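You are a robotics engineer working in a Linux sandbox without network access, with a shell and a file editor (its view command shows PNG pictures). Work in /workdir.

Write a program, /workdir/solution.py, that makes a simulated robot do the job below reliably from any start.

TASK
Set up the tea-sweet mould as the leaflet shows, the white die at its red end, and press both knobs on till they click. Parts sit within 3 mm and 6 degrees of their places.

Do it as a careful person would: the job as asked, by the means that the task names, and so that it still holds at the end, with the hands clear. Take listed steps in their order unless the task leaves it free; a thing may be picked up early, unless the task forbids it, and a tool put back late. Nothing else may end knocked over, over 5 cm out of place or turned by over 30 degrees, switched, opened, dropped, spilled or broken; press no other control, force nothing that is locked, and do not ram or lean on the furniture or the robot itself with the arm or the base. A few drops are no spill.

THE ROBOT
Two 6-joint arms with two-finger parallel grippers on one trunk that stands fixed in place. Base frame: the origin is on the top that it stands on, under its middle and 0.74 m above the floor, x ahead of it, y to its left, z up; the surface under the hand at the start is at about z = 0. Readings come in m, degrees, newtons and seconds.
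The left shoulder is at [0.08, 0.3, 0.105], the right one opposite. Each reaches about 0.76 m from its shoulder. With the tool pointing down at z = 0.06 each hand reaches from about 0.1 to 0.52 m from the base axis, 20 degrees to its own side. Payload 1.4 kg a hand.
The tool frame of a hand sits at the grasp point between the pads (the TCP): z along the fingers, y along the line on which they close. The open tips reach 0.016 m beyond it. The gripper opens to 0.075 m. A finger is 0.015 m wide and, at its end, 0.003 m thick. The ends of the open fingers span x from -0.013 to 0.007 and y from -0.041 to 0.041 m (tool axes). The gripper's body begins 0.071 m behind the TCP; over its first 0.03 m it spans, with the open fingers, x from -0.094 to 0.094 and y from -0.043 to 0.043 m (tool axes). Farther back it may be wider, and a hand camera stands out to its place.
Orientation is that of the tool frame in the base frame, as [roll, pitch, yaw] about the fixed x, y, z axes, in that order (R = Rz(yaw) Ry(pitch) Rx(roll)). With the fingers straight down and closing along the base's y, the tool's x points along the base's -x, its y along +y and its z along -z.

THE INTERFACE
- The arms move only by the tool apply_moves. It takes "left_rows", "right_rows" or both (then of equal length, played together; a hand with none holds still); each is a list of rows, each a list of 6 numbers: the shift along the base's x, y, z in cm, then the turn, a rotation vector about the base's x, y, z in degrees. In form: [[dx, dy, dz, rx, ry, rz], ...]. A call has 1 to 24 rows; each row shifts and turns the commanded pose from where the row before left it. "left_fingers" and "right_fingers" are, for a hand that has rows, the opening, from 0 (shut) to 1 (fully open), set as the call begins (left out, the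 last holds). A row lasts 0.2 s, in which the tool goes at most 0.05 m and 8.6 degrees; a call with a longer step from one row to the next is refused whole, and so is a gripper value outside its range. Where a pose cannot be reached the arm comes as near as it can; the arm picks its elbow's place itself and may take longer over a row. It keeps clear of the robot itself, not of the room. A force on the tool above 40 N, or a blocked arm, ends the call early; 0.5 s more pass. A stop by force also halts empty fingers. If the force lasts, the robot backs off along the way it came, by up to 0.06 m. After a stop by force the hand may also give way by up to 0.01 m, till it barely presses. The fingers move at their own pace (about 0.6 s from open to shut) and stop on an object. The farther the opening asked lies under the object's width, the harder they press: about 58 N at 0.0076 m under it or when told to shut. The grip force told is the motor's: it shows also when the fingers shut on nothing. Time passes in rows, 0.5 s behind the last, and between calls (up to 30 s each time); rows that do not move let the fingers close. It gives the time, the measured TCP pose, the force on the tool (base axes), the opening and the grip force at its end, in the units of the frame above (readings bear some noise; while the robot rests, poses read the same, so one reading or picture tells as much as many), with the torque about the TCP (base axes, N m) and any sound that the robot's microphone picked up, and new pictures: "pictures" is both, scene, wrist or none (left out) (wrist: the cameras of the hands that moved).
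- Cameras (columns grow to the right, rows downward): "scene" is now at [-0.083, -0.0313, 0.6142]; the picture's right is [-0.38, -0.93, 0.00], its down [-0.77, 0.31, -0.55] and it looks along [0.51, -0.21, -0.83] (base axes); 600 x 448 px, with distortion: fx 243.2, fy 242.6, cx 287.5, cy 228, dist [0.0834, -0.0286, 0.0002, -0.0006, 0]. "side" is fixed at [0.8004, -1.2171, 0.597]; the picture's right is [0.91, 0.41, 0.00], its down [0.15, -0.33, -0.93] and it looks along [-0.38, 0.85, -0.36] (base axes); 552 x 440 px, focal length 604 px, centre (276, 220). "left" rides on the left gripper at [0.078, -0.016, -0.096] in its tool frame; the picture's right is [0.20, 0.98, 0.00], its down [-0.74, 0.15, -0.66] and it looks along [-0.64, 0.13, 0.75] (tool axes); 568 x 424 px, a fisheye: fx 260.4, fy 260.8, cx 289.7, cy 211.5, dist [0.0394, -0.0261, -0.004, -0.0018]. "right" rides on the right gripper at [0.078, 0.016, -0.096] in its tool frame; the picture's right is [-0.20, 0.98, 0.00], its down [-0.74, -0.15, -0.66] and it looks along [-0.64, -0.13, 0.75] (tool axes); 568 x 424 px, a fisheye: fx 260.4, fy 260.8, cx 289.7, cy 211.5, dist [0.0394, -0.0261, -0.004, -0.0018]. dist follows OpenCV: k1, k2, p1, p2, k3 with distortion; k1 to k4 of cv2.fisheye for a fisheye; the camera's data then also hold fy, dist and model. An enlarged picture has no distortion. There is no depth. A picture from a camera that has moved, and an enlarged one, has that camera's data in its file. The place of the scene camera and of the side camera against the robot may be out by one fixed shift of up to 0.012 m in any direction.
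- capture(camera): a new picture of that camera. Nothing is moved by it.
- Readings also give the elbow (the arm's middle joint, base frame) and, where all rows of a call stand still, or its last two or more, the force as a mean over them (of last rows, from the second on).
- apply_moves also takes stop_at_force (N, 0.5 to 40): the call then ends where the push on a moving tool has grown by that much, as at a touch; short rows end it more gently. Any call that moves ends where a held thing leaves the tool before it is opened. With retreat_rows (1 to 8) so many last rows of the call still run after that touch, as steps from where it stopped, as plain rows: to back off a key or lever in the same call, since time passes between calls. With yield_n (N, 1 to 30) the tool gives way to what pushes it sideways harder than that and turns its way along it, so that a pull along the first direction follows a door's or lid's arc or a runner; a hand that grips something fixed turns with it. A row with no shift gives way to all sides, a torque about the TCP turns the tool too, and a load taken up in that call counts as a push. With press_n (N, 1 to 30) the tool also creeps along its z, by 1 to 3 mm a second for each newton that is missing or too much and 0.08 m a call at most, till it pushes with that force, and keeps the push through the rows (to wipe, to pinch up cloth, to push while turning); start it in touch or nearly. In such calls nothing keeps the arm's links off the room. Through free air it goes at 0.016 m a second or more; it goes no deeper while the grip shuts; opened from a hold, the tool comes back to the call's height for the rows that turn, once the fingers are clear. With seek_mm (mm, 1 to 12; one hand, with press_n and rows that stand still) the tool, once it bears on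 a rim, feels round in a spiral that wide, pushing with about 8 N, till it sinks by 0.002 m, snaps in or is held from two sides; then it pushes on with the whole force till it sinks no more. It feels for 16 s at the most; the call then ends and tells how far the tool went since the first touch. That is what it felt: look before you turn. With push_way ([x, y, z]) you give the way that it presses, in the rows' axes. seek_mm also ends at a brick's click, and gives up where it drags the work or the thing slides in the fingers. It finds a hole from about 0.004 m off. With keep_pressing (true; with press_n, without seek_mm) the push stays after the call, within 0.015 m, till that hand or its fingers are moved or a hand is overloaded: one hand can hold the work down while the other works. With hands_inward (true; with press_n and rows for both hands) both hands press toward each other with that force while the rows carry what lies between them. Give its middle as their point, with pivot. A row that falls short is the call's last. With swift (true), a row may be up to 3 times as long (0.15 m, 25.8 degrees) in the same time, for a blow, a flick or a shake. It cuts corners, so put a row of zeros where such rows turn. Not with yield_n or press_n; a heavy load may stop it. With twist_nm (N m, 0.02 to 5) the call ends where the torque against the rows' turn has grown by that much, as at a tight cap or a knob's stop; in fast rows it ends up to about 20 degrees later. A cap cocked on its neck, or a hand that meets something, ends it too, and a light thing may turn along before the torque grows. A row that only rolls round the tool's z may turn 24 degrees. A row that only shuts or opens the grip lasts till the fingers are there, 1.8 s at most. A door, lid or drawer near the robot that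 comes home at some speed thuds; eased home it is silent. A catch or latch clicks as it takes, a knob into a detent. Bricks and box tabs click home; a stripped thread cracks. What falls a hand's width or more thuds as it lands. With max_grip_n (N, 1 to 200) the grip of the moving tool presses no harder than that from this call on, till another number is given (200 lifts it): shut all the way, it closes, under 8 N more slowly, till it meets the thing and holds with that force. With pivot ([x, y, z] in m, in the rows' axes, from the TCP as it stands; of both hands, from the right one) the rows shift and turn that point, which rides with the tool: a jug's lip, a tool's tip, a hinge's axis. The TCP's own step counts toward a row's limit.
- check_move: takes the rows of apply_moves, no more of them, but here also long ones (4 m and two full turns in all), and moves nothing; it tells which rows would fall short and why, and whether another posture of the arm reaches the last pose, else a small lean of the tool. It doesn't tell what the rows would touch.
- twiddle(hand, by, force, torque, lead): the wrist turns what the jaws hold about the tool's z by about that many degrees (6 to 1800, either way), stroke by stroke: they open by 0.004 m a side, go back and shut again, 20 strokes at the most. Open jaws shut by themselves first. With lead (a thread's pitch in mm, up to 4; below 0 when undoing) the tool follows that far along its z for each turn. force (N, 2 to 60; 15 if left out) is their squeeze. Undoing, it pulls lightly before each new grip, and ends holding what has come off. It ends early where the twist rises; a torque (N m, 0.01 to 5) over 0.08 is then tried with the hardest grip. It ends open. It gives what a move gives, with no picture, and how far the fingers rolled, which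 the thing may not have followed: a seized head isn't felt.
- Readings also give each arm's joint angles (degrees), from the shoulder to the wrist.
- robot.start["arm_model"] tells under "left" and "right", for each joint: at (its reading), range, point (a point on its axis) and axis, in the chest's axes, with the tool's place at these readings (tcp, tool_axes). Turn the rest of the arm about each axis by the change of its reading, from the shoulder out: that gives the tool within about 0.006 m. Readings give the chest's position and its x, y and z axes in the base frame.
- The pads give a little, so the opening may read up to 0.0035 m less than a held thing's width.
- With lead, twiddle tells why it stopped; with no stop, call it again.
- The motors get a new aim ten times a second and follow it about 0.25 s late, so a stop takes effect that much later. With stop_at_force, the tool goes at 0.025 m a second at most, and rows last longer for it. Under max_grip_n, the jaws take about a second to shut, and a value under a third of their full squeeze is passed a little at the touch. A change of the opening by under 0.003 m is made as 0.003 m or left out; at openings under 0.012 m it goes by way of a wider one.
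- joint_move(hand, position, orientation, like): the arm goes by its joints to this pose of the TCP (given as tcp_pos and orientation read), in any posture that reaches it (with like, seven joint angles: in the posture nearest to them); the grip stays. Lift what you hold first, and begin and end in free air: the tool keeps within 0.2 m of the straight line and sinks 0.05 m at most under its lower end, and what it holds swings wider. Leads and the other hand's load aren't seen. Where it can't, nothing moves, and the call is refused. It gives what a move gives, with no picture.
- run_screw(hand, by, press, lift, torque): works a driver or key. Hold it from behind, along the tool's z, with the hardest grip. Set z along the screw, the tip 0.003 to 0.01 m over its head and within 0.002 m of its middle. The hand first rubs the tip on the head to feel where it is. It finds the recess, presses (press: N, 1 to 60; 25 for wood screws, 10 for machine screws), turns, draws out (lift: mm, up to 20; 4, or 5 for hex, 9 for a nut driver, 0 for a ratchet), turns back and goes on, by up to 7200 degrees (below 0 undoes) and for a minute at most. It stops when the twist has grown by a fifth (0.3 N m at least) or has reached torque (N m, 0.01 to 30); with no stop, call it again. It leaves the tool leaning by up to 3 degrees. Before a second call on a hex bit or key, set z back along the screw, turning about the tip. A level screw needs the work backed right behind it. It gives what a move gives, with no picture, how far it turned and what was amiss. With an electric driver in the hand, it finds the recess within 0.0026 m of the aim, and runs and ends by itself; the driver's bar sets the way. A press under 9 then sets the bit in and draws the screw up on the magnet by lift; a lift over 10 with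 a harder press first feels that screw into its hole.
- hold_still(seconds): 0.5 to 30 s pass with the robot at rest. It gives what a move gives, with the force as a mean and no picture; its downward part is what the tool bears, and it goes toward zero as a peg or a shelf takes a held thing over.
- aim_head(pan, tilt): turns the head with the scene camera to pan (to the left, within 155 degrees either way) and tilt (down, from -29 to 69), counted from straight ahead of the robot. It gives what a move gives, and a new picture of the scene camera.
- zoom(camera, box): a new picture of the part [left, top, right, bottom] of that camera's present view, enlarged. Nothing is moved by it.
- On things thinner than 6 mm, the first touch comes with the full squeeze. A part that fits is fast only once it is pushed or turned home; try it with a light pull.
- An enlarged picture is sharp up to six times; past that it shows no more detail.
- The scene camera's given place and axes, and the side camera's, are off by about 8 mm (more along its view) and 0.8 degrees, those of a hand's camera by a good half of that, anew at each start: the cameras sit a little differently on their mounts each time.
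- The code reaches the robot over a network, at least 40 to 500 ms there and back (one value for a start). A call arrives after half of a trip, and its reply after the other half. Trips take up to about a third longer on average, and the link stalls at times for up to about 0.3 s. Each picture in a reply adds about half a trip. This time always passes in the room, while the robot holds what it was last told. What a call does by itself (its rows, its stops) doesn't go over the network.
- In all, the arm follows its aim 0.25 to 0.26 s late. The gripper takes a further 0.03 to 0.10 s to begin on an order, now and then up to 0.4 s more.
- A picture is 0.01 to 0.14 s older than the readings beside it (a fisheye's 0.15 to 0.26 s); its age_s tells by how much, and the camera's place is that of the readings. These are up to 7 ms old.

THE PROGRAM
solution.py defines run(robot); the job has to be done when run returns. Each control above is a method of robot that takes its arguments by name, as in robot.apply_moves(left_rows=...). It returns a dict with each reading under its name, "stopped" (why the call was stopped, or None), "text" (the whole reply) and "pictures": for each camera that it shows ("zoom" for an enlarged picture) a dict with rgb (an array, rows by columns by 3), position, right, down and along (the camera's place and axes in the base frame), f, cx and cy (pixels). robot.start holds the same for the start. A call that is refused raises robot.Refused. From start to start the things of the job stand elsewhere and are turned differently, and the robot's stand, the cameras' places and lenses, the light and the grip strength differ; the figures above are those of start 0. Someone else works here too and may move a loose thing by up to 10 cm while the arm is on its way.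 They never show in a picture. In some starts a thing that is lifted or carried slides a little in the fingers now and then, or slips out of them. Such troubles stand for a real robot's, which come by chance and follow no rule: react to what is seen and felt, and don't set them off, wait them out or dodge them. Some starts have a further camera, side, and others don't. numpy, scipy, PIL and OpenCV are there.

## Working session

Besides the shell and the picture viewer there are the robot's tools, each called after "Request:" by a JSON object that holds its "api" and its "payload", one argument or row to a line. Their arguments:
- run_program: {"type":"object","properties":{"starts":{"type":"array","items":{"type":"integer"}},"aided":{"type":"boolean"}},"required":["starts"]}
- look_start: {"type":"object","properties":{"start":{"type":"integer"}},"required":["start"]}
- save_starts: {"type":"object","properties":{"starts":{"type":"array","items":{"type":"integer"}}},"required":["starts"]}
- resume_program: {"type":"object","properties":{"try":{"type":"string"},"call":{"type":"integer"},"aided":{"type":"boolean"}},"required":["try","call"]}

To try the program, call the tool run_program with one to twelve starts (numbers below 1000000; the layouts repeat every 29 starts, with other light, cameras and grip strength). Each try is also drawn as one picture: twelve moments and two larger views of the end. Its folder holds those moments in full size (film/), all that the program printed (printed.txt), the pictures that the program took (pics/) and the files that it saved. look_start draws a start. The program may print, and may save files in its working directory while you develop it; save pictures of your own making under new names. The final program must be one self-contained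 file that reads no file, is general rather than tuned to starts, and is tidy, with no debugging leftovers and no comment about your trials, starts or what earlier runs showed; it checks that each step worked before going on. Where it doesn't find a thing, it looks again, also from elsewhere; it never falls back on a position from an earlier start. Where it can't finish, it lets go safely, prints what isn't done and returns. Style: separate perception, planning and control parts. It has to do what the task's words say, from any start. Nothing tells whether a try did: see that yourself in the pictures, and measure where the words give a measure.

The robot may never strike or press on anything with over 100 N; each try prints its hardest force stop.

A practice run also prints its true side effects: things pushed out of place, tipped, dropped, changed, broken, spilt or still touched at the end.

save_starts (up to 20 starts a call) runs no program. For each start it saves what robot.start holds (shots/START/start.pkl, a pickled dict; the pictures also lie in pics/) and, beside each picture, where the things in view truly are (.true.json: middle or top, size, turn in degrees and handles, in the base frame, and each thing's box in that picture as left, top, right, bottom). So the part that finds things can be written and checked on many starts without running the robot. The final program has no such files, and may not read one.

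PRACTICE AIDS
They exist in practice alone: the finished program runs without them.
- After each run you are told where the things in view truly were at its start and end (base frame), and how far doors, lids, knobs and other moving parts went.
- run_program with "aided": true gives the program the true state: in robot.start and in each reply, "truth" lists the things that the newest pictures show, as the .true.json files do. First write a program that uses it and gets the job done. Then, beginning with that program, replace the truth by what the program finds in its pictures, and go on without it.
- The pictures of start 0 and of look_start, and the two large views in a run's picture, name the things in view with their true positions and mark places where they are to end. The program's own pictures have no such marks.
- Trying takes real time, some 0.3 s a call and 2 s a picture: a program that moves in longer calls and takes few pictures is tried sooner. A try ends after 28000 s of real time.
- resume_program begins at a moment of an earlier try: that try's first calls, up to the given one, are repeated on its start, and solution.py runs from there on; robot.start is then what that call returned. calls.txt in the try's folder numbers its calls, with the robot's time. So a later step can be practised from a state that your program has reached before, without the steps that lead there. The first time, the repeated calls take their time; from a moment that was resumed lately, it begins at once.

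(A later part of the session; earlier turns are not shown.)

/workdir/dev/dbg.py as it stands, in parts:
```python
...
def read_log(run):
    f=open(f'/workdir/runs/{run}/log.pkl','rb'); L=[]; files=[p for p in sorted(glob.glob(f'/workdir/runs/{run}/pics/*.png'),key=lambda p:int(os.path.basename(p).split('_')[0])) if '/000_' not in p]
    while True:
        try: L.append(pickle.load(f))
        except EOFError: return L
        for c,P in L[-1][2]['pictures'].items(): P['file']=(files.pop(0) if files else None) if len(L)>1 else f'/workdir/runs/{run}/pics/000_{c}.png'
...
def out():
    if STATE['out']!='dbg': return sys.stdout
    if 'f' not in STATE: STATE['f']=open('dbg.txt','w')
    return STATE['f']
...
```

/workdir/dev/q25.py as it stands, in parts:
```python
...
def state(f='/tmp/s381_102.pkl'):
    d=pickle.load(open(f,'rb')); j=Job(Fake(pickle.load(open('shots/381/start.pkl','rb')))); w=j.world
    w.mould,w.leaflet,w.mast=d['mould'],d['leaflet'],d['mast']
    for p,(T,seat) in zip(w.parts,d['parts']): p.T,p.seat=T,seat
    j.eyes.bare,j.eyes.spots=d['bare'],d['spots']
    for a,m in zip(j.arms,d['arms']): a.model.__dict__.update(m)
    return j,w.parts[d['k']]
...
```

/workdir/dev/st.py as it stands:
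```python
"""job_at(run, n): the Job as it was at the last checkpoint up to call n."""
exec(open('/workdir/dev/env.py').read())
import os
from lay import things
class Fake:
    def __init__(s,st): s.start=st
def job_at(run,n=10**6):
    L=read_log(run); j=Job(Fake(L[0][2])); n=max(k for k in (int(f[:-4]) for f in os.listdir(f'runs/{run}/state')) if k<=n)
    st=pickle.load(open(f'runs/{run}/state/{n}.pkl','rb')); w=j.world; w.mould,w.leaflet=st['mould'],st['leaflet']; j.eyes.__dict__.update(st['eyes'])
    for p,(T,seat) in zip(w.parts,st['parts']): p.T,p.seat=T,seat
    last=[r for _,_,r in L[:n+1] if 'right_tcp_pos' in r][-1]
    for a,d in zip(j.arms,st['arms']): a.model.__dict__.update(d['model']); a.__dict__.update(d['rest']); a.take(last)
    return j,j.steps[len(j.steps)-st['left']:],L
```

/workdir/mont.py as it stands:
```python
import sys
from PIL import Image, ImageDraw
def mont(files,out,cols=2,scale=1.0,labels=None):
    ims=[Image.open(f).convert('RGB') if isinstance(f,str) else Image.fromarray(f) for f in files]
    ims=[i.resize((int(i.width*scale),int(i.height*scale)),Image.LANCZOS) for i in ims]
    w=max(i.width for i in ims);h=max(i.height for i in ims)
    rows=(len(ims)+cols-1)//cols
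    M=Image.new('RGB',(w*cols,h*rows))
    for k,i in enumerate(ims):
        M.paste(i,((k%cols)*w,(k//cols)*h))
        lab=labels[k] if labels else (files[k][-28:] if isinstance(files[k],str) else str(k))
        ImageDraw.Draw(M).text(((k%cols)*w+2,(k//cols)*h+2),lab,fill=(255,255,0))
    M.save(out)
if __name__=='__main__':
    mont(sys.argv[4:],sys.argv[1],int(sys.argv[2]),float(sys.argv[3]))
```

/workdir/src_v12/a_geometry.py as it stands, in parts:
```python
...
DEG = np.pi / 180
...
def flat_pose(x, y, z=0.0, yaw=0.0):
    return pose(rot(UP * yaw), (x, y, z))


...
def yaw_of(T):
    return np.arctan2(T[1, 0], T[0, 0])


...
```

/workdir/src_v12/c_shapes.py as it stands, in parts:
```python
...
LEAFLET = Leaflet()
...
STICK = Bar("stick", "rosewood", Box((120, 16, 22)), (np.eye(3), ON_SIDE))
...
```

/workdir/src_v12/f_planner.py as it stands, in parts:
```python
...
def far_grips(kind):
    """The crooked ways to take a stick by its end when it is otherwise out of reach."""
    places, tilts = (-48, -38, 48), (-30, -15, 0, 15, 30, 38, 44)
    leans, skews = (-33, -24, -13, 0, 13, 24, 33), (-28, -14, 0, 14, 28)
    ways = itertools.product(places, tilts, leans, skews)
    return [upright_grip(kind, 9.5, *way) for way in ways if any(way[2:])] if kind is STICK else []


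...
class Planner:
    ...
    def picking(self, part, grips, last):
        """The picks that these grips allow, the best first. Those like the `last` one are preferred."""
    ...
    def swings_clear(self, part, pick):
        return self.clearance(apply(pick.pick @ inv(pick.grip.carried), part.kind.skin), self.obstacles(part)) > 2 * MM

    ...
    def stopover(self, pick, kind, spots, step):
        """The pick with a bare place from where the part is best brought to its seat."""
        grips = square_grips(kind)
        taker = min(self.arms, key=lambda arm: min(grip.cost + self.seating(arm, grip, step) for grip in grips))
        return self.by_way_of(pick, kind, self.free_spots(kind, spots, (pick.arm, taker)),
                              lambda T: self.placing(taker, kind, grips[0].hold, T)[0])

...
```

```bash
cd /workdir; cat > dev/q26.py <<'E'
__name__='x'; exec(open('/workdir/dev/q25.py').read())
j,st=state('/tmp/s381_114.pkl'); P=j.planner; step=j.steps[1]
print(np.degrees(j.arms[0].model.kinematics.limits).T, np.degrees(j.arms[0].model.kinematics.straight), j.world.leaflet[:3,3], yaw_of(j.world.leaflet)/DEG, LEAFLET.solid.vertices.min(0), LEAFLET.solid.vertices.max(0))
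for x,y,yaw in ((.727,-.235,117),(.731,-.240,117),(.735,-.240,117),(.731,-.232,117),(.731,-.240,112),(.74,-.245,117)):
    st.T=flat_pose(x,y,.011,yaw*DEG); o=[]
    for P.caution in (1.,0.):
        picks=P.picking(st,far_grips(STICK),None); sw=[p for p in picks if P.swings_clear(st,p)]
        o.append((len(picks),len(sw),[round(p.cost,1) for p in sw[:3]],[P.stopover(p,STICK,j.eyes.spots,step) is not None for p in sw[:3]]))
    print(x,y,yaw,o,flush=True)
E
timeout 560 python dev/q26.py; python mont.py v/m1.png 3 0.7 runs/044_start381/pics/15[5-9]_zoom.png runs/044_start381/pics/160_zoom.png
```

```text
[[-148.    -88.     25.77  -88.      2.   -118.  ]
 [ 173.    118.    175.     88.    178.    118.  ]] 13.770638059787494 [ 0.53 -0.06  0.  ] -37.73264977639106 [-0.21  0.    0.  ] [0.21 0.19 0.26]
0.727 -0.235 117 [(0, 0, [], []), (2, 0, [], [])]
0.731 -0.24 117 [(0, 0, [], []), (2, 0, [], [])]
0.735 -0.24 117 [(0, 0, [], []), (1, 0, [], [])]
0.731 -0.232 117 [(0, 0, [], []), (0, 0, [], [])]
0.731 -0.24 112 [(0, 0, [], []), (1, 0, [], [])]
0.74 -0.245 117 [(0, 0, [], []), (0, 0, [], [])]
```

```bash
cd /workdir; python - <<'E'
import cv2,numpy as np
ims=[cv2.resize(cv2.imread(f'runs/044_start381/pics/{n}_scene.png')[30:250,120:400],None,fx=1.42,fy=1.42,interpolation=cv2.INTER_CUBIC) for n in ('030','107','154')]
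cv2.imwrite('v/m1.png',np.hstack(ims))
E
```

```text
(no output)
```

View /workdir/v/m1.png

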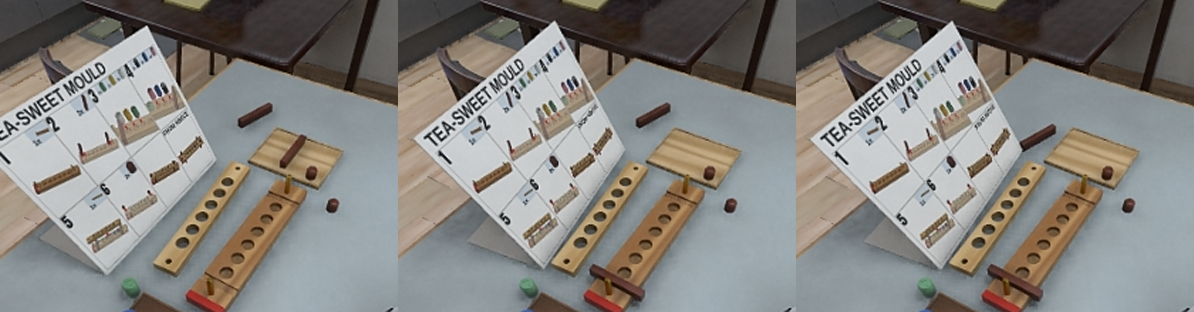

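```bash
cd /workdir; sed -n 88,112p src/e_eyes.py; grep -n "LEAFLET\|class Leaflet" src/c_shapes.py; sed -n '/^class Leaflet/,/^class /p' src/c_shapes.py | head -40; cat > /tmp/mv.py <<'E'
exec(open('/workdir/dev/env.py').read())
import os
n=0
for d in sorted(glob.glob('runs/*')):
    r=os.path.basename(d)
    try: L=read_log(r)
    except Exception as e: continue
    if not L or 'truth' not in L[0][2]: continue
    n+=1; first={}; out={}
    for i,(nm,k,rep) in enumerate(L):
        for t in rep.get('truth',[]):
            if any(s in t['name'] for s in ('leaflet','tray','base')):
                c=np.array(t['centre']); f=first.setdefault(t['name'],(c,t['yaw']))
                if np.linalg.norm(c-f[0])>.012 and t['name'] not in out: out[t['name']]=(i,round(rep.get('t',0)),((c-f[0])*1e3).round()[:2].tolist(),t['yaw']-f[1])
    if out: print(r,len(L),out)
print(n)
E
timeout 550 python /tmp/mv.py
```

```text
def best_fit(shape, views, starts, spread, prior, axes=None, reaches=FAR_REACHES):
    return max((fit_pose(shape, views, start, spread, prior, axes, reaches) for start in starts), key=lambda fit: fit.quality)


def fit_plank(plank, views, guess, spread, axes=None, starts=None):
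    """Fits the mould or the board. Their holes repeat, so a poor fit is tried again one hole further."""
    fit = best_fit(plank, views, starts or [guess], spread, guess, axes)
    if fit.good(100, 0.93):
        return fit
    return best_fit(plank, views, [fit.T @ flat_pose(x * MM, 0) for x in (0, -42, -21, 21, 42)], spread, guess, axes)


def fit_leaflet(view, starts):
    """The leaflet's pose, if one of these starts leads to it."""
    spread, reaches = spreads((40, 40, 15), (1, 1, 8)), (30, 30, 25, 20, 14, 10, 7, 5)
    fits = [fit_pose(LEAFLET, [view], T, spread, reaches=reaches) for T in starts]
    dbg("leaflet", [], [], [round(fit.quality, 2) for fit in fits]) #DBG
    best = max(fits, key=lambda fit: fit.quality, default=None)
    if best is None or best.quality < 0.52:
        return None
    T = levelled(best.T)
    starts = [T @ flat_pose(0, y * MM, 0, yaw * DEG) for y in (-8, 0, 8) for yaw in (-2, 0, 2)]
    return levelled(best_fit(LEAFLET, [view], starts, spreads((20, 20, 0.3), (0.05, 0.05, 5)), T, reaches=(7, 5, 4, 4)).T)


206:class Leaflet(Kind):
239:LEAFLET = Leaflet()
class Leaflet(Kind):
    """The leaflet on its stand. Its origin is the middle of its lower edge, and it leans towards +y."""

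    FACE = np.array([(-210, 0, 1), (210, 0, 1), (210, 149, 264), (-210, 149, 264)])

    def __init__(self):
        super().__init__("leaflet", "white", Hull([*self.FACE, (-210, 193, 0), (210, 193, 0)]))

    def edges(self, eye):
        return outline(self.FACE * MM, eye, 120)

    def probes(self, eye):
        middle = self.FACE.mean(0) * MM
        rim = self.edges(eye)[0][::2] - middle
        return middle + np.vstack([rim * 0.92, rim[::3] * 0.5]), middle + rim * 1.08


class Mast(Kind):
015_start119 167 {'tea-sweet mould leaflet': (29, 53, [-45.0, -89.0], 10.0)}
015_start125 358 {'tea-sweet mould leaflet': (215, 494, [-2.0, 29.0], -6.0)}
021_start255 450 {'sweet mould base': (358, 821, [-19.0, 1.0], -6.0), 'fittings tray': (365, 841, [14.0, -41.0], 16.0)}
024_start265 149 {'tea-sweet mould leaflet': (33, 67, [5.0, -65.0], 10.0)}
025_start266 625 {'fittings tray': (266, 569, [-11.0, 6.0], 2.0)}
026_start266 430 {'fittings tray': (130, 582, [-13.0, 10.0], 2.0)}
033_start266 169 {'tea-sweet mould leaflet': (119, 217, [15.0, 5.0], 2.0)}
035_start1041 380 {'tea-sweet mould leaflet': (34, 62, [4.0, -14.0], 2.0)}
96
```

```bash
cd /workdir; sed -n '1,200p' src/d_vision.py; head -30 src/a_geometry.py; cat dev/ed.py
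```

```text
# =====================================================================================================
# Perception: pictures, colours and edges
# =====================================================================================================

# The shades of each colour against the table's: log(red / green), log(blue / green), their spread, and the
# range of log brightness. The further shades are those of shadow, sheen and mirrored wood.
COLOURS = {
    "white": [(0.06, -0.02, 0.03, -0.5, 0.8), (0.14, -0.08, 0.035, -0.8, -0.1)],
    "black": [(0.06, 0.04, 0.06, -4.0, -0.65), (0.2, -0.08, 0.06, -4.0, -1.4), (0.33, -0.25, 0.08, -4.0, -1.75)],
    "blue": [(-0.30, 0.46, 0.16, -1.8, 0.2)],
    "green": [(-0.28, -0.26, 0.11, -1.4, 0.3)],
    "pink": [(0.40, 0.09, 0.08, -0.6, 0.5), (0.5, 0.02, 0.06, -1.0, -0.3)],
    "yellow": [(0.20, -0.95, 0.15, -1.2, 0.4)],
    "rosewood": [(0.56, -0.19, 0.09, -2.5, -0.8), (0.7, -0.42, 0.09, -2.6, -1.5), (0.42, -0.08, 0.05, -1.4, -0.7),
                 (0.31, -0.03, 0.04, -1.0, -0.5), (0.22, 0.0, 0.035, -0.7, -0.1)],
    "table": [(0.0, 0.0, 0.028, -0.7, 0.3)],
    "tray wood": [(0.35, -0.30, 0.05, -1.6, -0.55), (0.26, -0.2, 0.04, -1.1, -0.4)],
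    "mould wood": [(0.34, -0.44, 0.06, -1.3, 0.3)],
    "light wood": [(0.22, -0.37, 0.06, -1.1, 0.4)],
    "red": [(1.1, -0.05, 0.25, -0.9, 0.2)],
}
PART_COLOURS = (*DIE_ORDER, "rosewood")


class View:
    """One picture, with the camera's pose T in the base frame."""

    def __init__(self, picture, T=None):
        self.T = camera_pose(picture) if T is None else T
        self.focal = np.array([picture["f"], picture.get("fy", picture["f"])])
        self.centre = np.array([picture["cx"], picture["cy"]]) - 0.5
        self.model, self.dist = picture.get("model"), picture.get("dist")
        self.image = cv2.GaussianBlur(picture["rgb"].astype(np.float32), (0, 0), 0.7) + 4
        self.size = np.array(self.image.shape[1::-1])
        self.blind = cv2.dilate((self.image.max(2) < 14).astype(np.uint8), np.ones((15, 15))) * (self.model == "fisheye")
        self.hidden = self.blind.copy()
        self.table = None
        self._odds, self._shares = None, {}

    @property
    def eye(self):
        return self.T[:3, 3]

    def project(self, points):
        x, y, z = np.moveaxis(apply(inv(self.T), points), -1, 0)
        k = self.dist
        if self.model == "fisheye":
            r = np.hypot(x, y) + 1e-12
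            angle = np.arctan2(r, z)
            scale = angle * np.polyval([*k[::-1], 1], np.minimum(angle, 1.3) ** 2) / r
        else:
            scale = 1 / np.maximum(z, 2e-3)
            if self.model == "radial":
                scale *= np.polyval([k[1], k[0], 1], np.minimum((x * x + y * y) * scale ** 2, 2.0))
        return np.stack([x * scale, y * scale], -1) * self.focal + self.centre

    def rays(self, pixels):
        flat = (np.asarray(pixels, float) - self.centre) / self.focal
        seen = np.linalg.norm(flat, axis=-1, keepdims=True) + 1e-12
        true, k = seen, self.dist
        for _ in range(6 if self.model else 0):
            terms = [*k[::-1], 1] if self.model == "fisheye" else [k[1], k[0], 1]
            true = seen / np.polyval(terms, np.minimum(true, 1.3) ** 2)
        angle = true if self.model == "fisheye" else np.arctan(true)
        return np.concatenate([flat / seen * np.sin(angle), np.cos(angle)], -1) @ self.T[:3, :3].T

    def on_plane(self, pixels, z):
        rays = self.rays(pixels)
        return self.eye + rays * ((z - self.eye[2]) / np.minimum(rays[..., 2:], -1e-3))

    def lookup(self, image, pixels):
        x, y = np.moveaxis(np.clip(np.rint(pixels), 0, self.size - 1).astype(int), -1, 0)
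        return image[y, x]

    def shows(self, pixels):
        return ((pixels > 3) & (pixels < self.size - 4)).all(-1) & (self.lookup(self.hidden, pixels) == 0)

    def hide(self, bodies):
        """Marks what these convex bodies cover, instead of what was marked before."""
        covered = np.zeros_like(self.blind)
        for vertices in bodies:
            if ((vertices - self.eye) @ self.T[:3, 2]).max() > 0.02:
                polygon = self.project(outline(vertices, self.eye, 60)[0])
                cv2.fillPoly(covered, [np.clip(polygon, -2e4, 2e4).round().astype(np.int32)], 1)
        self.hidden = self.blind | cv2.dilate(covered, np.ones((2 * int(self.focal[0] / 200) + 3,) * 2))

    @cached_property
    def tints(self):
        red, green, blue = np.moveaxis(cv2.GaussianBlur(self.image, (0, 0), 0.6), -1, 0)
        return np.log(np.dstack([red / green, blue / green, (red + green + blue) / 3]))

    def balance(self, known=None):
        """Takes the table's colour as the reference for all others; `known` is from this camera's last picture."""
        grid = np.stack(np.meshgrid(np.arange(0.1, 0.55, 0.005), np.arange(-0.6, 0.35, 0.005), 0.0), -1).reshape(-1, 3)
        pixels = self.project(grid)
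        tints = self.lookup(self.tints, pixels[self.shows(pixels)])
        self.table = np.array([-0.07, -0.01, 5.0]) if known is None else known
        for width in (0.2, 0.08, 0.04) if known is None else (0.04,):
            near = (np.linalg.norm(tints[:, :2] - self.table[:2], axis=1) < width) & (tints[:, 2] > self.table[2] - 0.8)
            if near.sum() > 150:
                self.table = np.r_[np.median(tints[near, :2], axis=0), np.percentile(tints[near, 2], 65)]
        return self.table

    def has_table_hue(self, pixels):
        """Whether these pixels may show the table, however deep in shadow."""
        return np.linalg.norm((self.lookup(self.tints, pixels) - self.table)[:, :2], axis=1) < 0.1

    def share(self, colour):
        """For each pixel, from 0 to 1, how surely it has this colour."""
        if self._odds is None:
            a, b, light = np.moveaxis(self.tints - self.table.astype(np.float32), -1, 0)

            def odds(a0, b0, spread, darkest, lightest):
                miss = ((a - a0) ** 2 + (b - b0) ** 2) / spread ** 2 + ((light - np.clip(light, darkest, lightest)) / 0.1) ** 2
                return np.square(np.square(6 / (6 + miss)))

            self._odds = {name: np.max([odds(*shade) for shade in shades], axis=0) for name, shades in COLOURS.items()}
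        if colour not in self._shares:
            rivals = sum(odds * (0.3 if name in PART_COLOURS and colour in PART_COLOURS else 1)
                         for name, odds in self._odds.items() if name != colour)
            self._shares[colour] = self._odds[colour] / (self._odds[colour] + rivals + 0.002)
        return self._shares[colour]


def project_edges(view, T, shape):
    """The shape's edge points that the view shows: base-frame points, pixels and outward normals in the picture."""
    points, tangents = shape.edges(apply(inv(T), view.eye))
    points = apply(T, points)
    pixels = view.project(points)
    along = unit(view.project(points + tangents @ T[:3, :3].T * 1e-4) - pixels)
    shown = view.shows(pixels)
    return points[shown], pixels[shown], np.c_[along[:, 1], -along[:, 0]][shown]


def find_edges(view, pixels, normals, reach, colour):
    """How far along each normal the picture's edge lies, and how clear it is. With a colour, that has to end there."""
    steps = np.arange(-np.ceil(reach) - 3, np.ceil(reach) + 3.1, 0.5)

    def profile(image):
        lines = [(pixels + side * normals[:, ::-1] * (1, -1))[:, None] + steps[:, None] * normals[:, None]
                 for side in (-1.2, 0, 1.2)]
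        return sum(cv2.remap(image, at.astype(np.float32), None, cv2.INTER_LINEAR, borderMode=cv2.BORDER_REPLICATE)
                   for at in lines) / 3

    values = profile(view.image)
    slope = np.linalg.norm(values[:, 2:] - values[:, :-2], axis=2)
    before, here, after = slope[:, 4:-6], slope[:, 5:-5], slope[:, 6:-4]
    clear = np.minimum(here / (values[:, 6:-6].mean(2) + 30) / 0.1, 1) * ((here >= before) & (here > after))
    if colour:
        share = profile(view.share(colour))
        inner, outer = share[:, :-12] + share[:, 2:-10], share[:, 12:] + share[:, 10:-2]
        clear = clear * np.clip((inner - outer) * 0.7 + 0.3, 0.15, 1)
    best = (clear * (1 + 0.002 * here) * np.exp(-0.5 * (steps[6:-6] / reach) ** 2)).argmax(1)
    a, b, c, clear = (column[np.arange(len(best)), best] for column in (before, here, after, clear))
    return steps[6:-6][best] + 0.25 * np.clip((a - c) / (a - 2 * b + c - 1e-6), -2, 2), clear


@dataclass
class Fit:
    T: np.ndarray
    information: np.ndarray     # about a shift and a turn of the shape's origin, in base axes
    matched: int                # edge points that lie on an edge of the picture
    shown: int
    quality: float              # up to 1; it counts clear edges for more than faint ones

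    def good(self, least, share):
        return self.matched >= max(least, share * self.shown)


def fit_pose(shape, views, start, spread, prior=None, axes=None, reaches=(7, 5, 3, 2, 1.2, 0.8, 0.8)):
    """Moves a shape until its edges lie on the pictures' edges.

    `spread` tells how far it may be from `prior`: three shifts and three turns, along and about the
    frame `axes` (base axes at the shape's origin, if left out). `reaches` are search ranges in mm.
    """
    T, prior = start, start if prior is None else prior
    axes = pose(p=prior[:3, 3]) if axes is None else axes
    stiffness = np.diag(np.asarray(spread, float) ** -2)
    for reach in reaches:
        rows, misses, weights, scales = [np.zeros((0, 6))], [[]], [[]], [[]]
        for view in views:
            points, pixels, normals = project_edges(view, T, shape)
            if len(points) == 0:
                continue
            nudged = [view.project(points + step) for step in np.eye(3) * 1e-5]
            slopes = np.stack([((moved - pixels) * normals).sum(1) for moved in nudged], 1) / 1e-5
            span = np.clip(reach * MM * np.median(np.linalg.norm(slopes, axis=1)), 2, 30)
            miss, clear = find_edges(view, pixels, normals, span, shape.colour if shape.solid_colour and reach >= 2 else None)
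            rows.append(np.c_[slopes, np.cross(points - axes[:3, 3], slopes)] @ np.kron(np.eye(2), axes[:3, :3]))
            misses.append(miss), weights.append(clear * (clear > 0.08)), scales.append(np.full(len(miss), span / 3.5))
        J, miss, weight, scale = np.vstack(rows), *map(np.concatenate, (misses, weights, scales))
        offset, step = untwist(inv(axes) @ T @ inv(prior) @ axes), np.zeros(6)
        for widen in (3, 2, 1, 1, 1):
            w = weight / (1 + ((miss - J @ step) / (scale * widen)) ** 2) / np.maximum(scale * 2, 0.8) ** 2
            step = np.linalg.solve(J.T * w @ J + stiffness, J.T * w @ miss - stiffness @ offset)
        T = axes @ twist(step) @ inv(axes) @ T
    to_base = np.kron(np.eye(2), axes[:3, :3])
    to_base[:3, 3:] = np.cross(axes[:3, :3].T, T[:3, 3] - axes[:3, 3]).T
    J = J @ np.linalg.inv(to_base)
"""Sets up the tea-sweet mould: two rest sticks, six dies from white at the red end, the board, and two knobs.

The sections build on each other:
  geometry, arm model, shapes   poses, where the hands truly are, and the parts as the leaflet shows them
  perception                    finds things by colour, and fits their edges in the head's and the hands' pictures
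  planning                      chooses the hand, the grip and the way, and how to right a part that has toppled
  control                       moves the soft arms, does the leaflet's steps, checks each and recovers from mishaps
"""

import itertools
from contextlib import contextmanager, suppress
from dataclasses import dataclass, replace
from functools import cache, cached_property

import cv2
import numpy as np
from scipy.optimize import least_squares
from scipy.spatial import ConvexHull, KDTree

# =====================================================================================================
# Geometry (metres and radians; a pose is a 4 x 4 matrix)
# =====================================================================================================

MM = 0.001
DEG = np.pi / 180
X, Y, UP = np.eye(3)


def unit(v):
    v = np.asarray(v, float)
def sub(f,a,b):
    f='/workdir/src/'+[n for n in __import__('os').listdir('/workdir/src') if n.startswith(f)][0]
    s=open(f).read(); assert s.count(a)==1,(f,a,s.count(a)); open(f,'w').write(s.replace(a,b))
def cut(f,a,b,new):
    f='/workdir/src/'+[n for n in __import__('os').listdir('/workdir/src') if n.startswith(f)][0]
    s=open(f).read(); assert s.count(a)==1,(f,a,s.count(a)); i=s.index(a); j=s.index(b,i+1) if b else len(s); open(f,'w').write(s[:i]+new+s[j:])
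```

```bash
cd /workdir; sed -n '200,281p' src/d_vision.py; sed -n '30,119p' src/a_geometry.py | grep -n "^def \|^class " ; sed -n '/^def line/,/^def /p' src/*.py | head -12; cat dev/dbg.py | sed -n 1,200p | grep -n "^def \|^class "
```

```text
    J = J @ np.linalg.inv(to_base)
    matched = (abs(miss - J @ to_base @ step) < 1.6 * scale) & (weight > 0.15)
    return Fit(T, J.T * w @ J, int(matched.sum()), len(miss), np.sqrt(weight[matched]).sum() / (len(miss) + 15))


def turned_guesses(shape, view, T, span, count=4):
    """The likeliest poses of a shape if the camera looks up to `span` degrees off its given direction."""
    points, _, normals = project_edges(view, T, shape)
    if len(points) < 20:
        return [T]
    light = np.log(view.image + 30)
    across, down = cv2.Sobel(light, -1, 1, 0) / 8, cv2.Sobel(light, -1, 0, 1) / 8
    slopes = [np.linalg.norm(across * np.cos(a) + down * np.sin(a), axis=2) for a in np.arange(8) * np.pi / 8]
    evidence = np.dstack([cv2.GaussianBlur(np.minimum(slope, 0.06), (0, 0), view.focal[0] / 130) for slope in slopes])
    evidence = (evidence - 0.7 * evidence.mean(2, keepdims=True)) * (view.hidden == 0)[..., None]
    bins = np.rint(np.arctan2(normals[:, 1], normals[:, 0]) / np.pi * 8).astype(int) % 8
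    pans, rolls = np.arange(-span, span + 0.1, 0.7), np.arange(-span, span + 0.1, 1.5)
    turns = np.radians(list(itertools.product(pans, pans, rolls)))
    moves = [view.T @ pose(rot(turn)) @ inv(view.T) for turn in turns]
    scores = np.array([view.lookup(evidence, view.project(apply(move, points)))[np.arange(len(bins)), bins].mean()
                       for move in moves])
    guesses = []
    for _ in range(count):
        best = scores.argmax()
        guesses.append(moves[best] @ T)
        scores[np.linalg.norm(turns - turns[best], axis=1) < 3 * DEG] = -1
    return guesses


def colour_match(kind, view, T, shifts=np.zeros((1, 3))):
    """For the part at each shift of T, up to 1: how well its colour fills its outline and ends there."""
    share = view.share(kind.colour)
    means = []
    for probes, least in zip(kind.probes(apply(inv(T), view.eye)), (0.75, 0.6)):
        pixels = view.project(apply(T, probes) + shifts[:, None])
        shown = view.shows(pixels)
        means.append((view.lookup(share, pixels) * shown).sum(1) / np.maximum(shown.sum(1), least * len(probes)))
    return means[0] * (1 - means[1]) ** 1.5


def relief(view, face):
    """How much fine detail the middle of a face with this pose shows, or None if it is not well in view."""
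    steps = np.arange(-12, 12.1, 0.4) * MM
    grid = np.stack(np.meshgrid(steps, steps, 0.0), -1)[:, :, 0]
    pixels, middle = view.project(apply(face, grid)), np.linalg.norm(grid, axis=2) < 7 * MM
    if unit(apply(inv(face), view.eye))[2] < 0.35 or view.shows(pixels[middle]).mean() < 0.9:
        return None
    light = np.log(view.lookup(cv2.GaussianBlur(view.image.mean(2), (0, 0), 1.0), pixels) + 60)
    return np.percentile(abs(cv2.GaussianBlur(light, (0, 0), 0.8) - cv2.GaussianBlur(light, (0, 0), 2))[middle], 85)


def search(kind, view, allowed, floor=TRAY_FLOOR / 2, rests=(np.eye(3),)):
    """Poses in which the part may rest in this picture, with their scores. `allowed` picks the places to try."""
    mask = ((view.share(kind.colour) > 0.5) & (view.hidden == 0)).astype(np.uint8)
    _, labels, stats, _ = cv2.connectedComponentsWithStats(cv2.morphologyEx(mask, cv2.MORPH_OPEN, np.ones((2, 2))))
    size = np.ptp(kind.solid.vertices, axis=0)
    pitch, yaw_step = (3 * MM, 15 * DEG) if kind.round else (4 * MM, 6 * DEG) if kind is STICK else (10 * MM, 4 * DEG)
    found = []
    for label in np.flatnonzero(stats[1:, 4] > 25) + 1:
        pixels = np.argwhere(labels == label)[:, ::-1]
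        for rest in rests:
            height = floor + kind.depth(rest)
            if kind is LEAFLET:
                spots = view.on_plane(pixels, 0.02) * (1, 1, 0)
            else:
                spots = view.on_plane(pixels, height)
            spots = np.unique(np.round(spots[allowed(spots), :2] / pitch), axis=0) * pitch
            if len(spots) * pitch ** 2 < 0.3 * size[0] * size[1]:
                continue
            spots = spots[::len(spots) // 1500 + 1]
            middle = spots.mean(0)
            shifts = np.c_[spots - middle, np.zeros(len(spots))]
            spin = 1e-9 if kind.round and upright(rest) else 2 * np.pi if kind is LEAFLET else np.pi
            poses = [flat_pose(*middle, height, yaw) @ pose(rest) for yaw in np.arange(0, spin, yaw_step)]
            scores = np.array([colour_match(kind, view, T, shifts) for T in poses])
            for _ in range(2):
                turn, spot = np.unravel_index(scores.argmax(), scores.shape)
                if scores[turn, spot] > 0.25:
                    found.append((scores[turn, spot], shifted(poses[turn], shifts[spot])))
                scores[:, np.linalg.norm(shifts - shifts[spot], axis=1) < size[1] * 1.3] = 0
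    return sorted(found, key=lambda hit: -hit[0])

5:def rot(vector):
9:def rotvec(R):
13:def pose(R=None, p=(0, 0, 0)):
21:def flat_pose(x, y, z=0.0, yaw=0.0):
25:def inv(T):
29:def apply(T, points):
33:def twist(xi):
38:def untwist(T):
42:def shifted(T, shift):
46:def gap(A, B):
51:def angle_between(A, B):
55:def alike(A, B, distance, angle):
59:def upright(T):
63:def lying(T):
67:def levelled(T):
71:def camera_pose(picture):
75:def yaw_of(T):
79:def wrap(angle):
83:def from_euler(degrees):
88:def to_euler(R):
def line(a, b, count):
    """Points and tangents of a straight edge that is given in mm."""
    a, b = np.array(a) * MM, np.array(b) * MM
    return a + (np.arange(count)[:, None] + 0.5) / count * (b - a), np.tile(unit(b - a), (count, 1))


def circle(centre, radius, count):
6:class Rec:
21:def read_log(run):
27:def with_rgb(run,i,r):
29:class End(BaseException): pass
30:class Replay:
45:def dbg_wrap(robot): return robot if isinstance(robot,Replay) else Rec(robot)
46:def dbg(tag,views,items,*args,unhide=False):
60:def out():
65:def dbg_reply(arm,reply):
68:def dbg_trace(e):
72:def dbg_checkpoint(job,left):
78:def dbg_resume(job,left):
87:def dbg_start(robot):
94:def dbg_final(robot):
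105:def dbg_drop(job,plan,part):
117:def dbg_enough(left):
120:def dbg_peek(job,arm,tag,name='stick'):
130:def _names(): f='/workdir/dev/drop.txt'; return open(f).read().split() if os.path.exists(f) else []
131:def dbg_forget(part):
134:def dbg_offcentre(job,arm,goal,mould):
```

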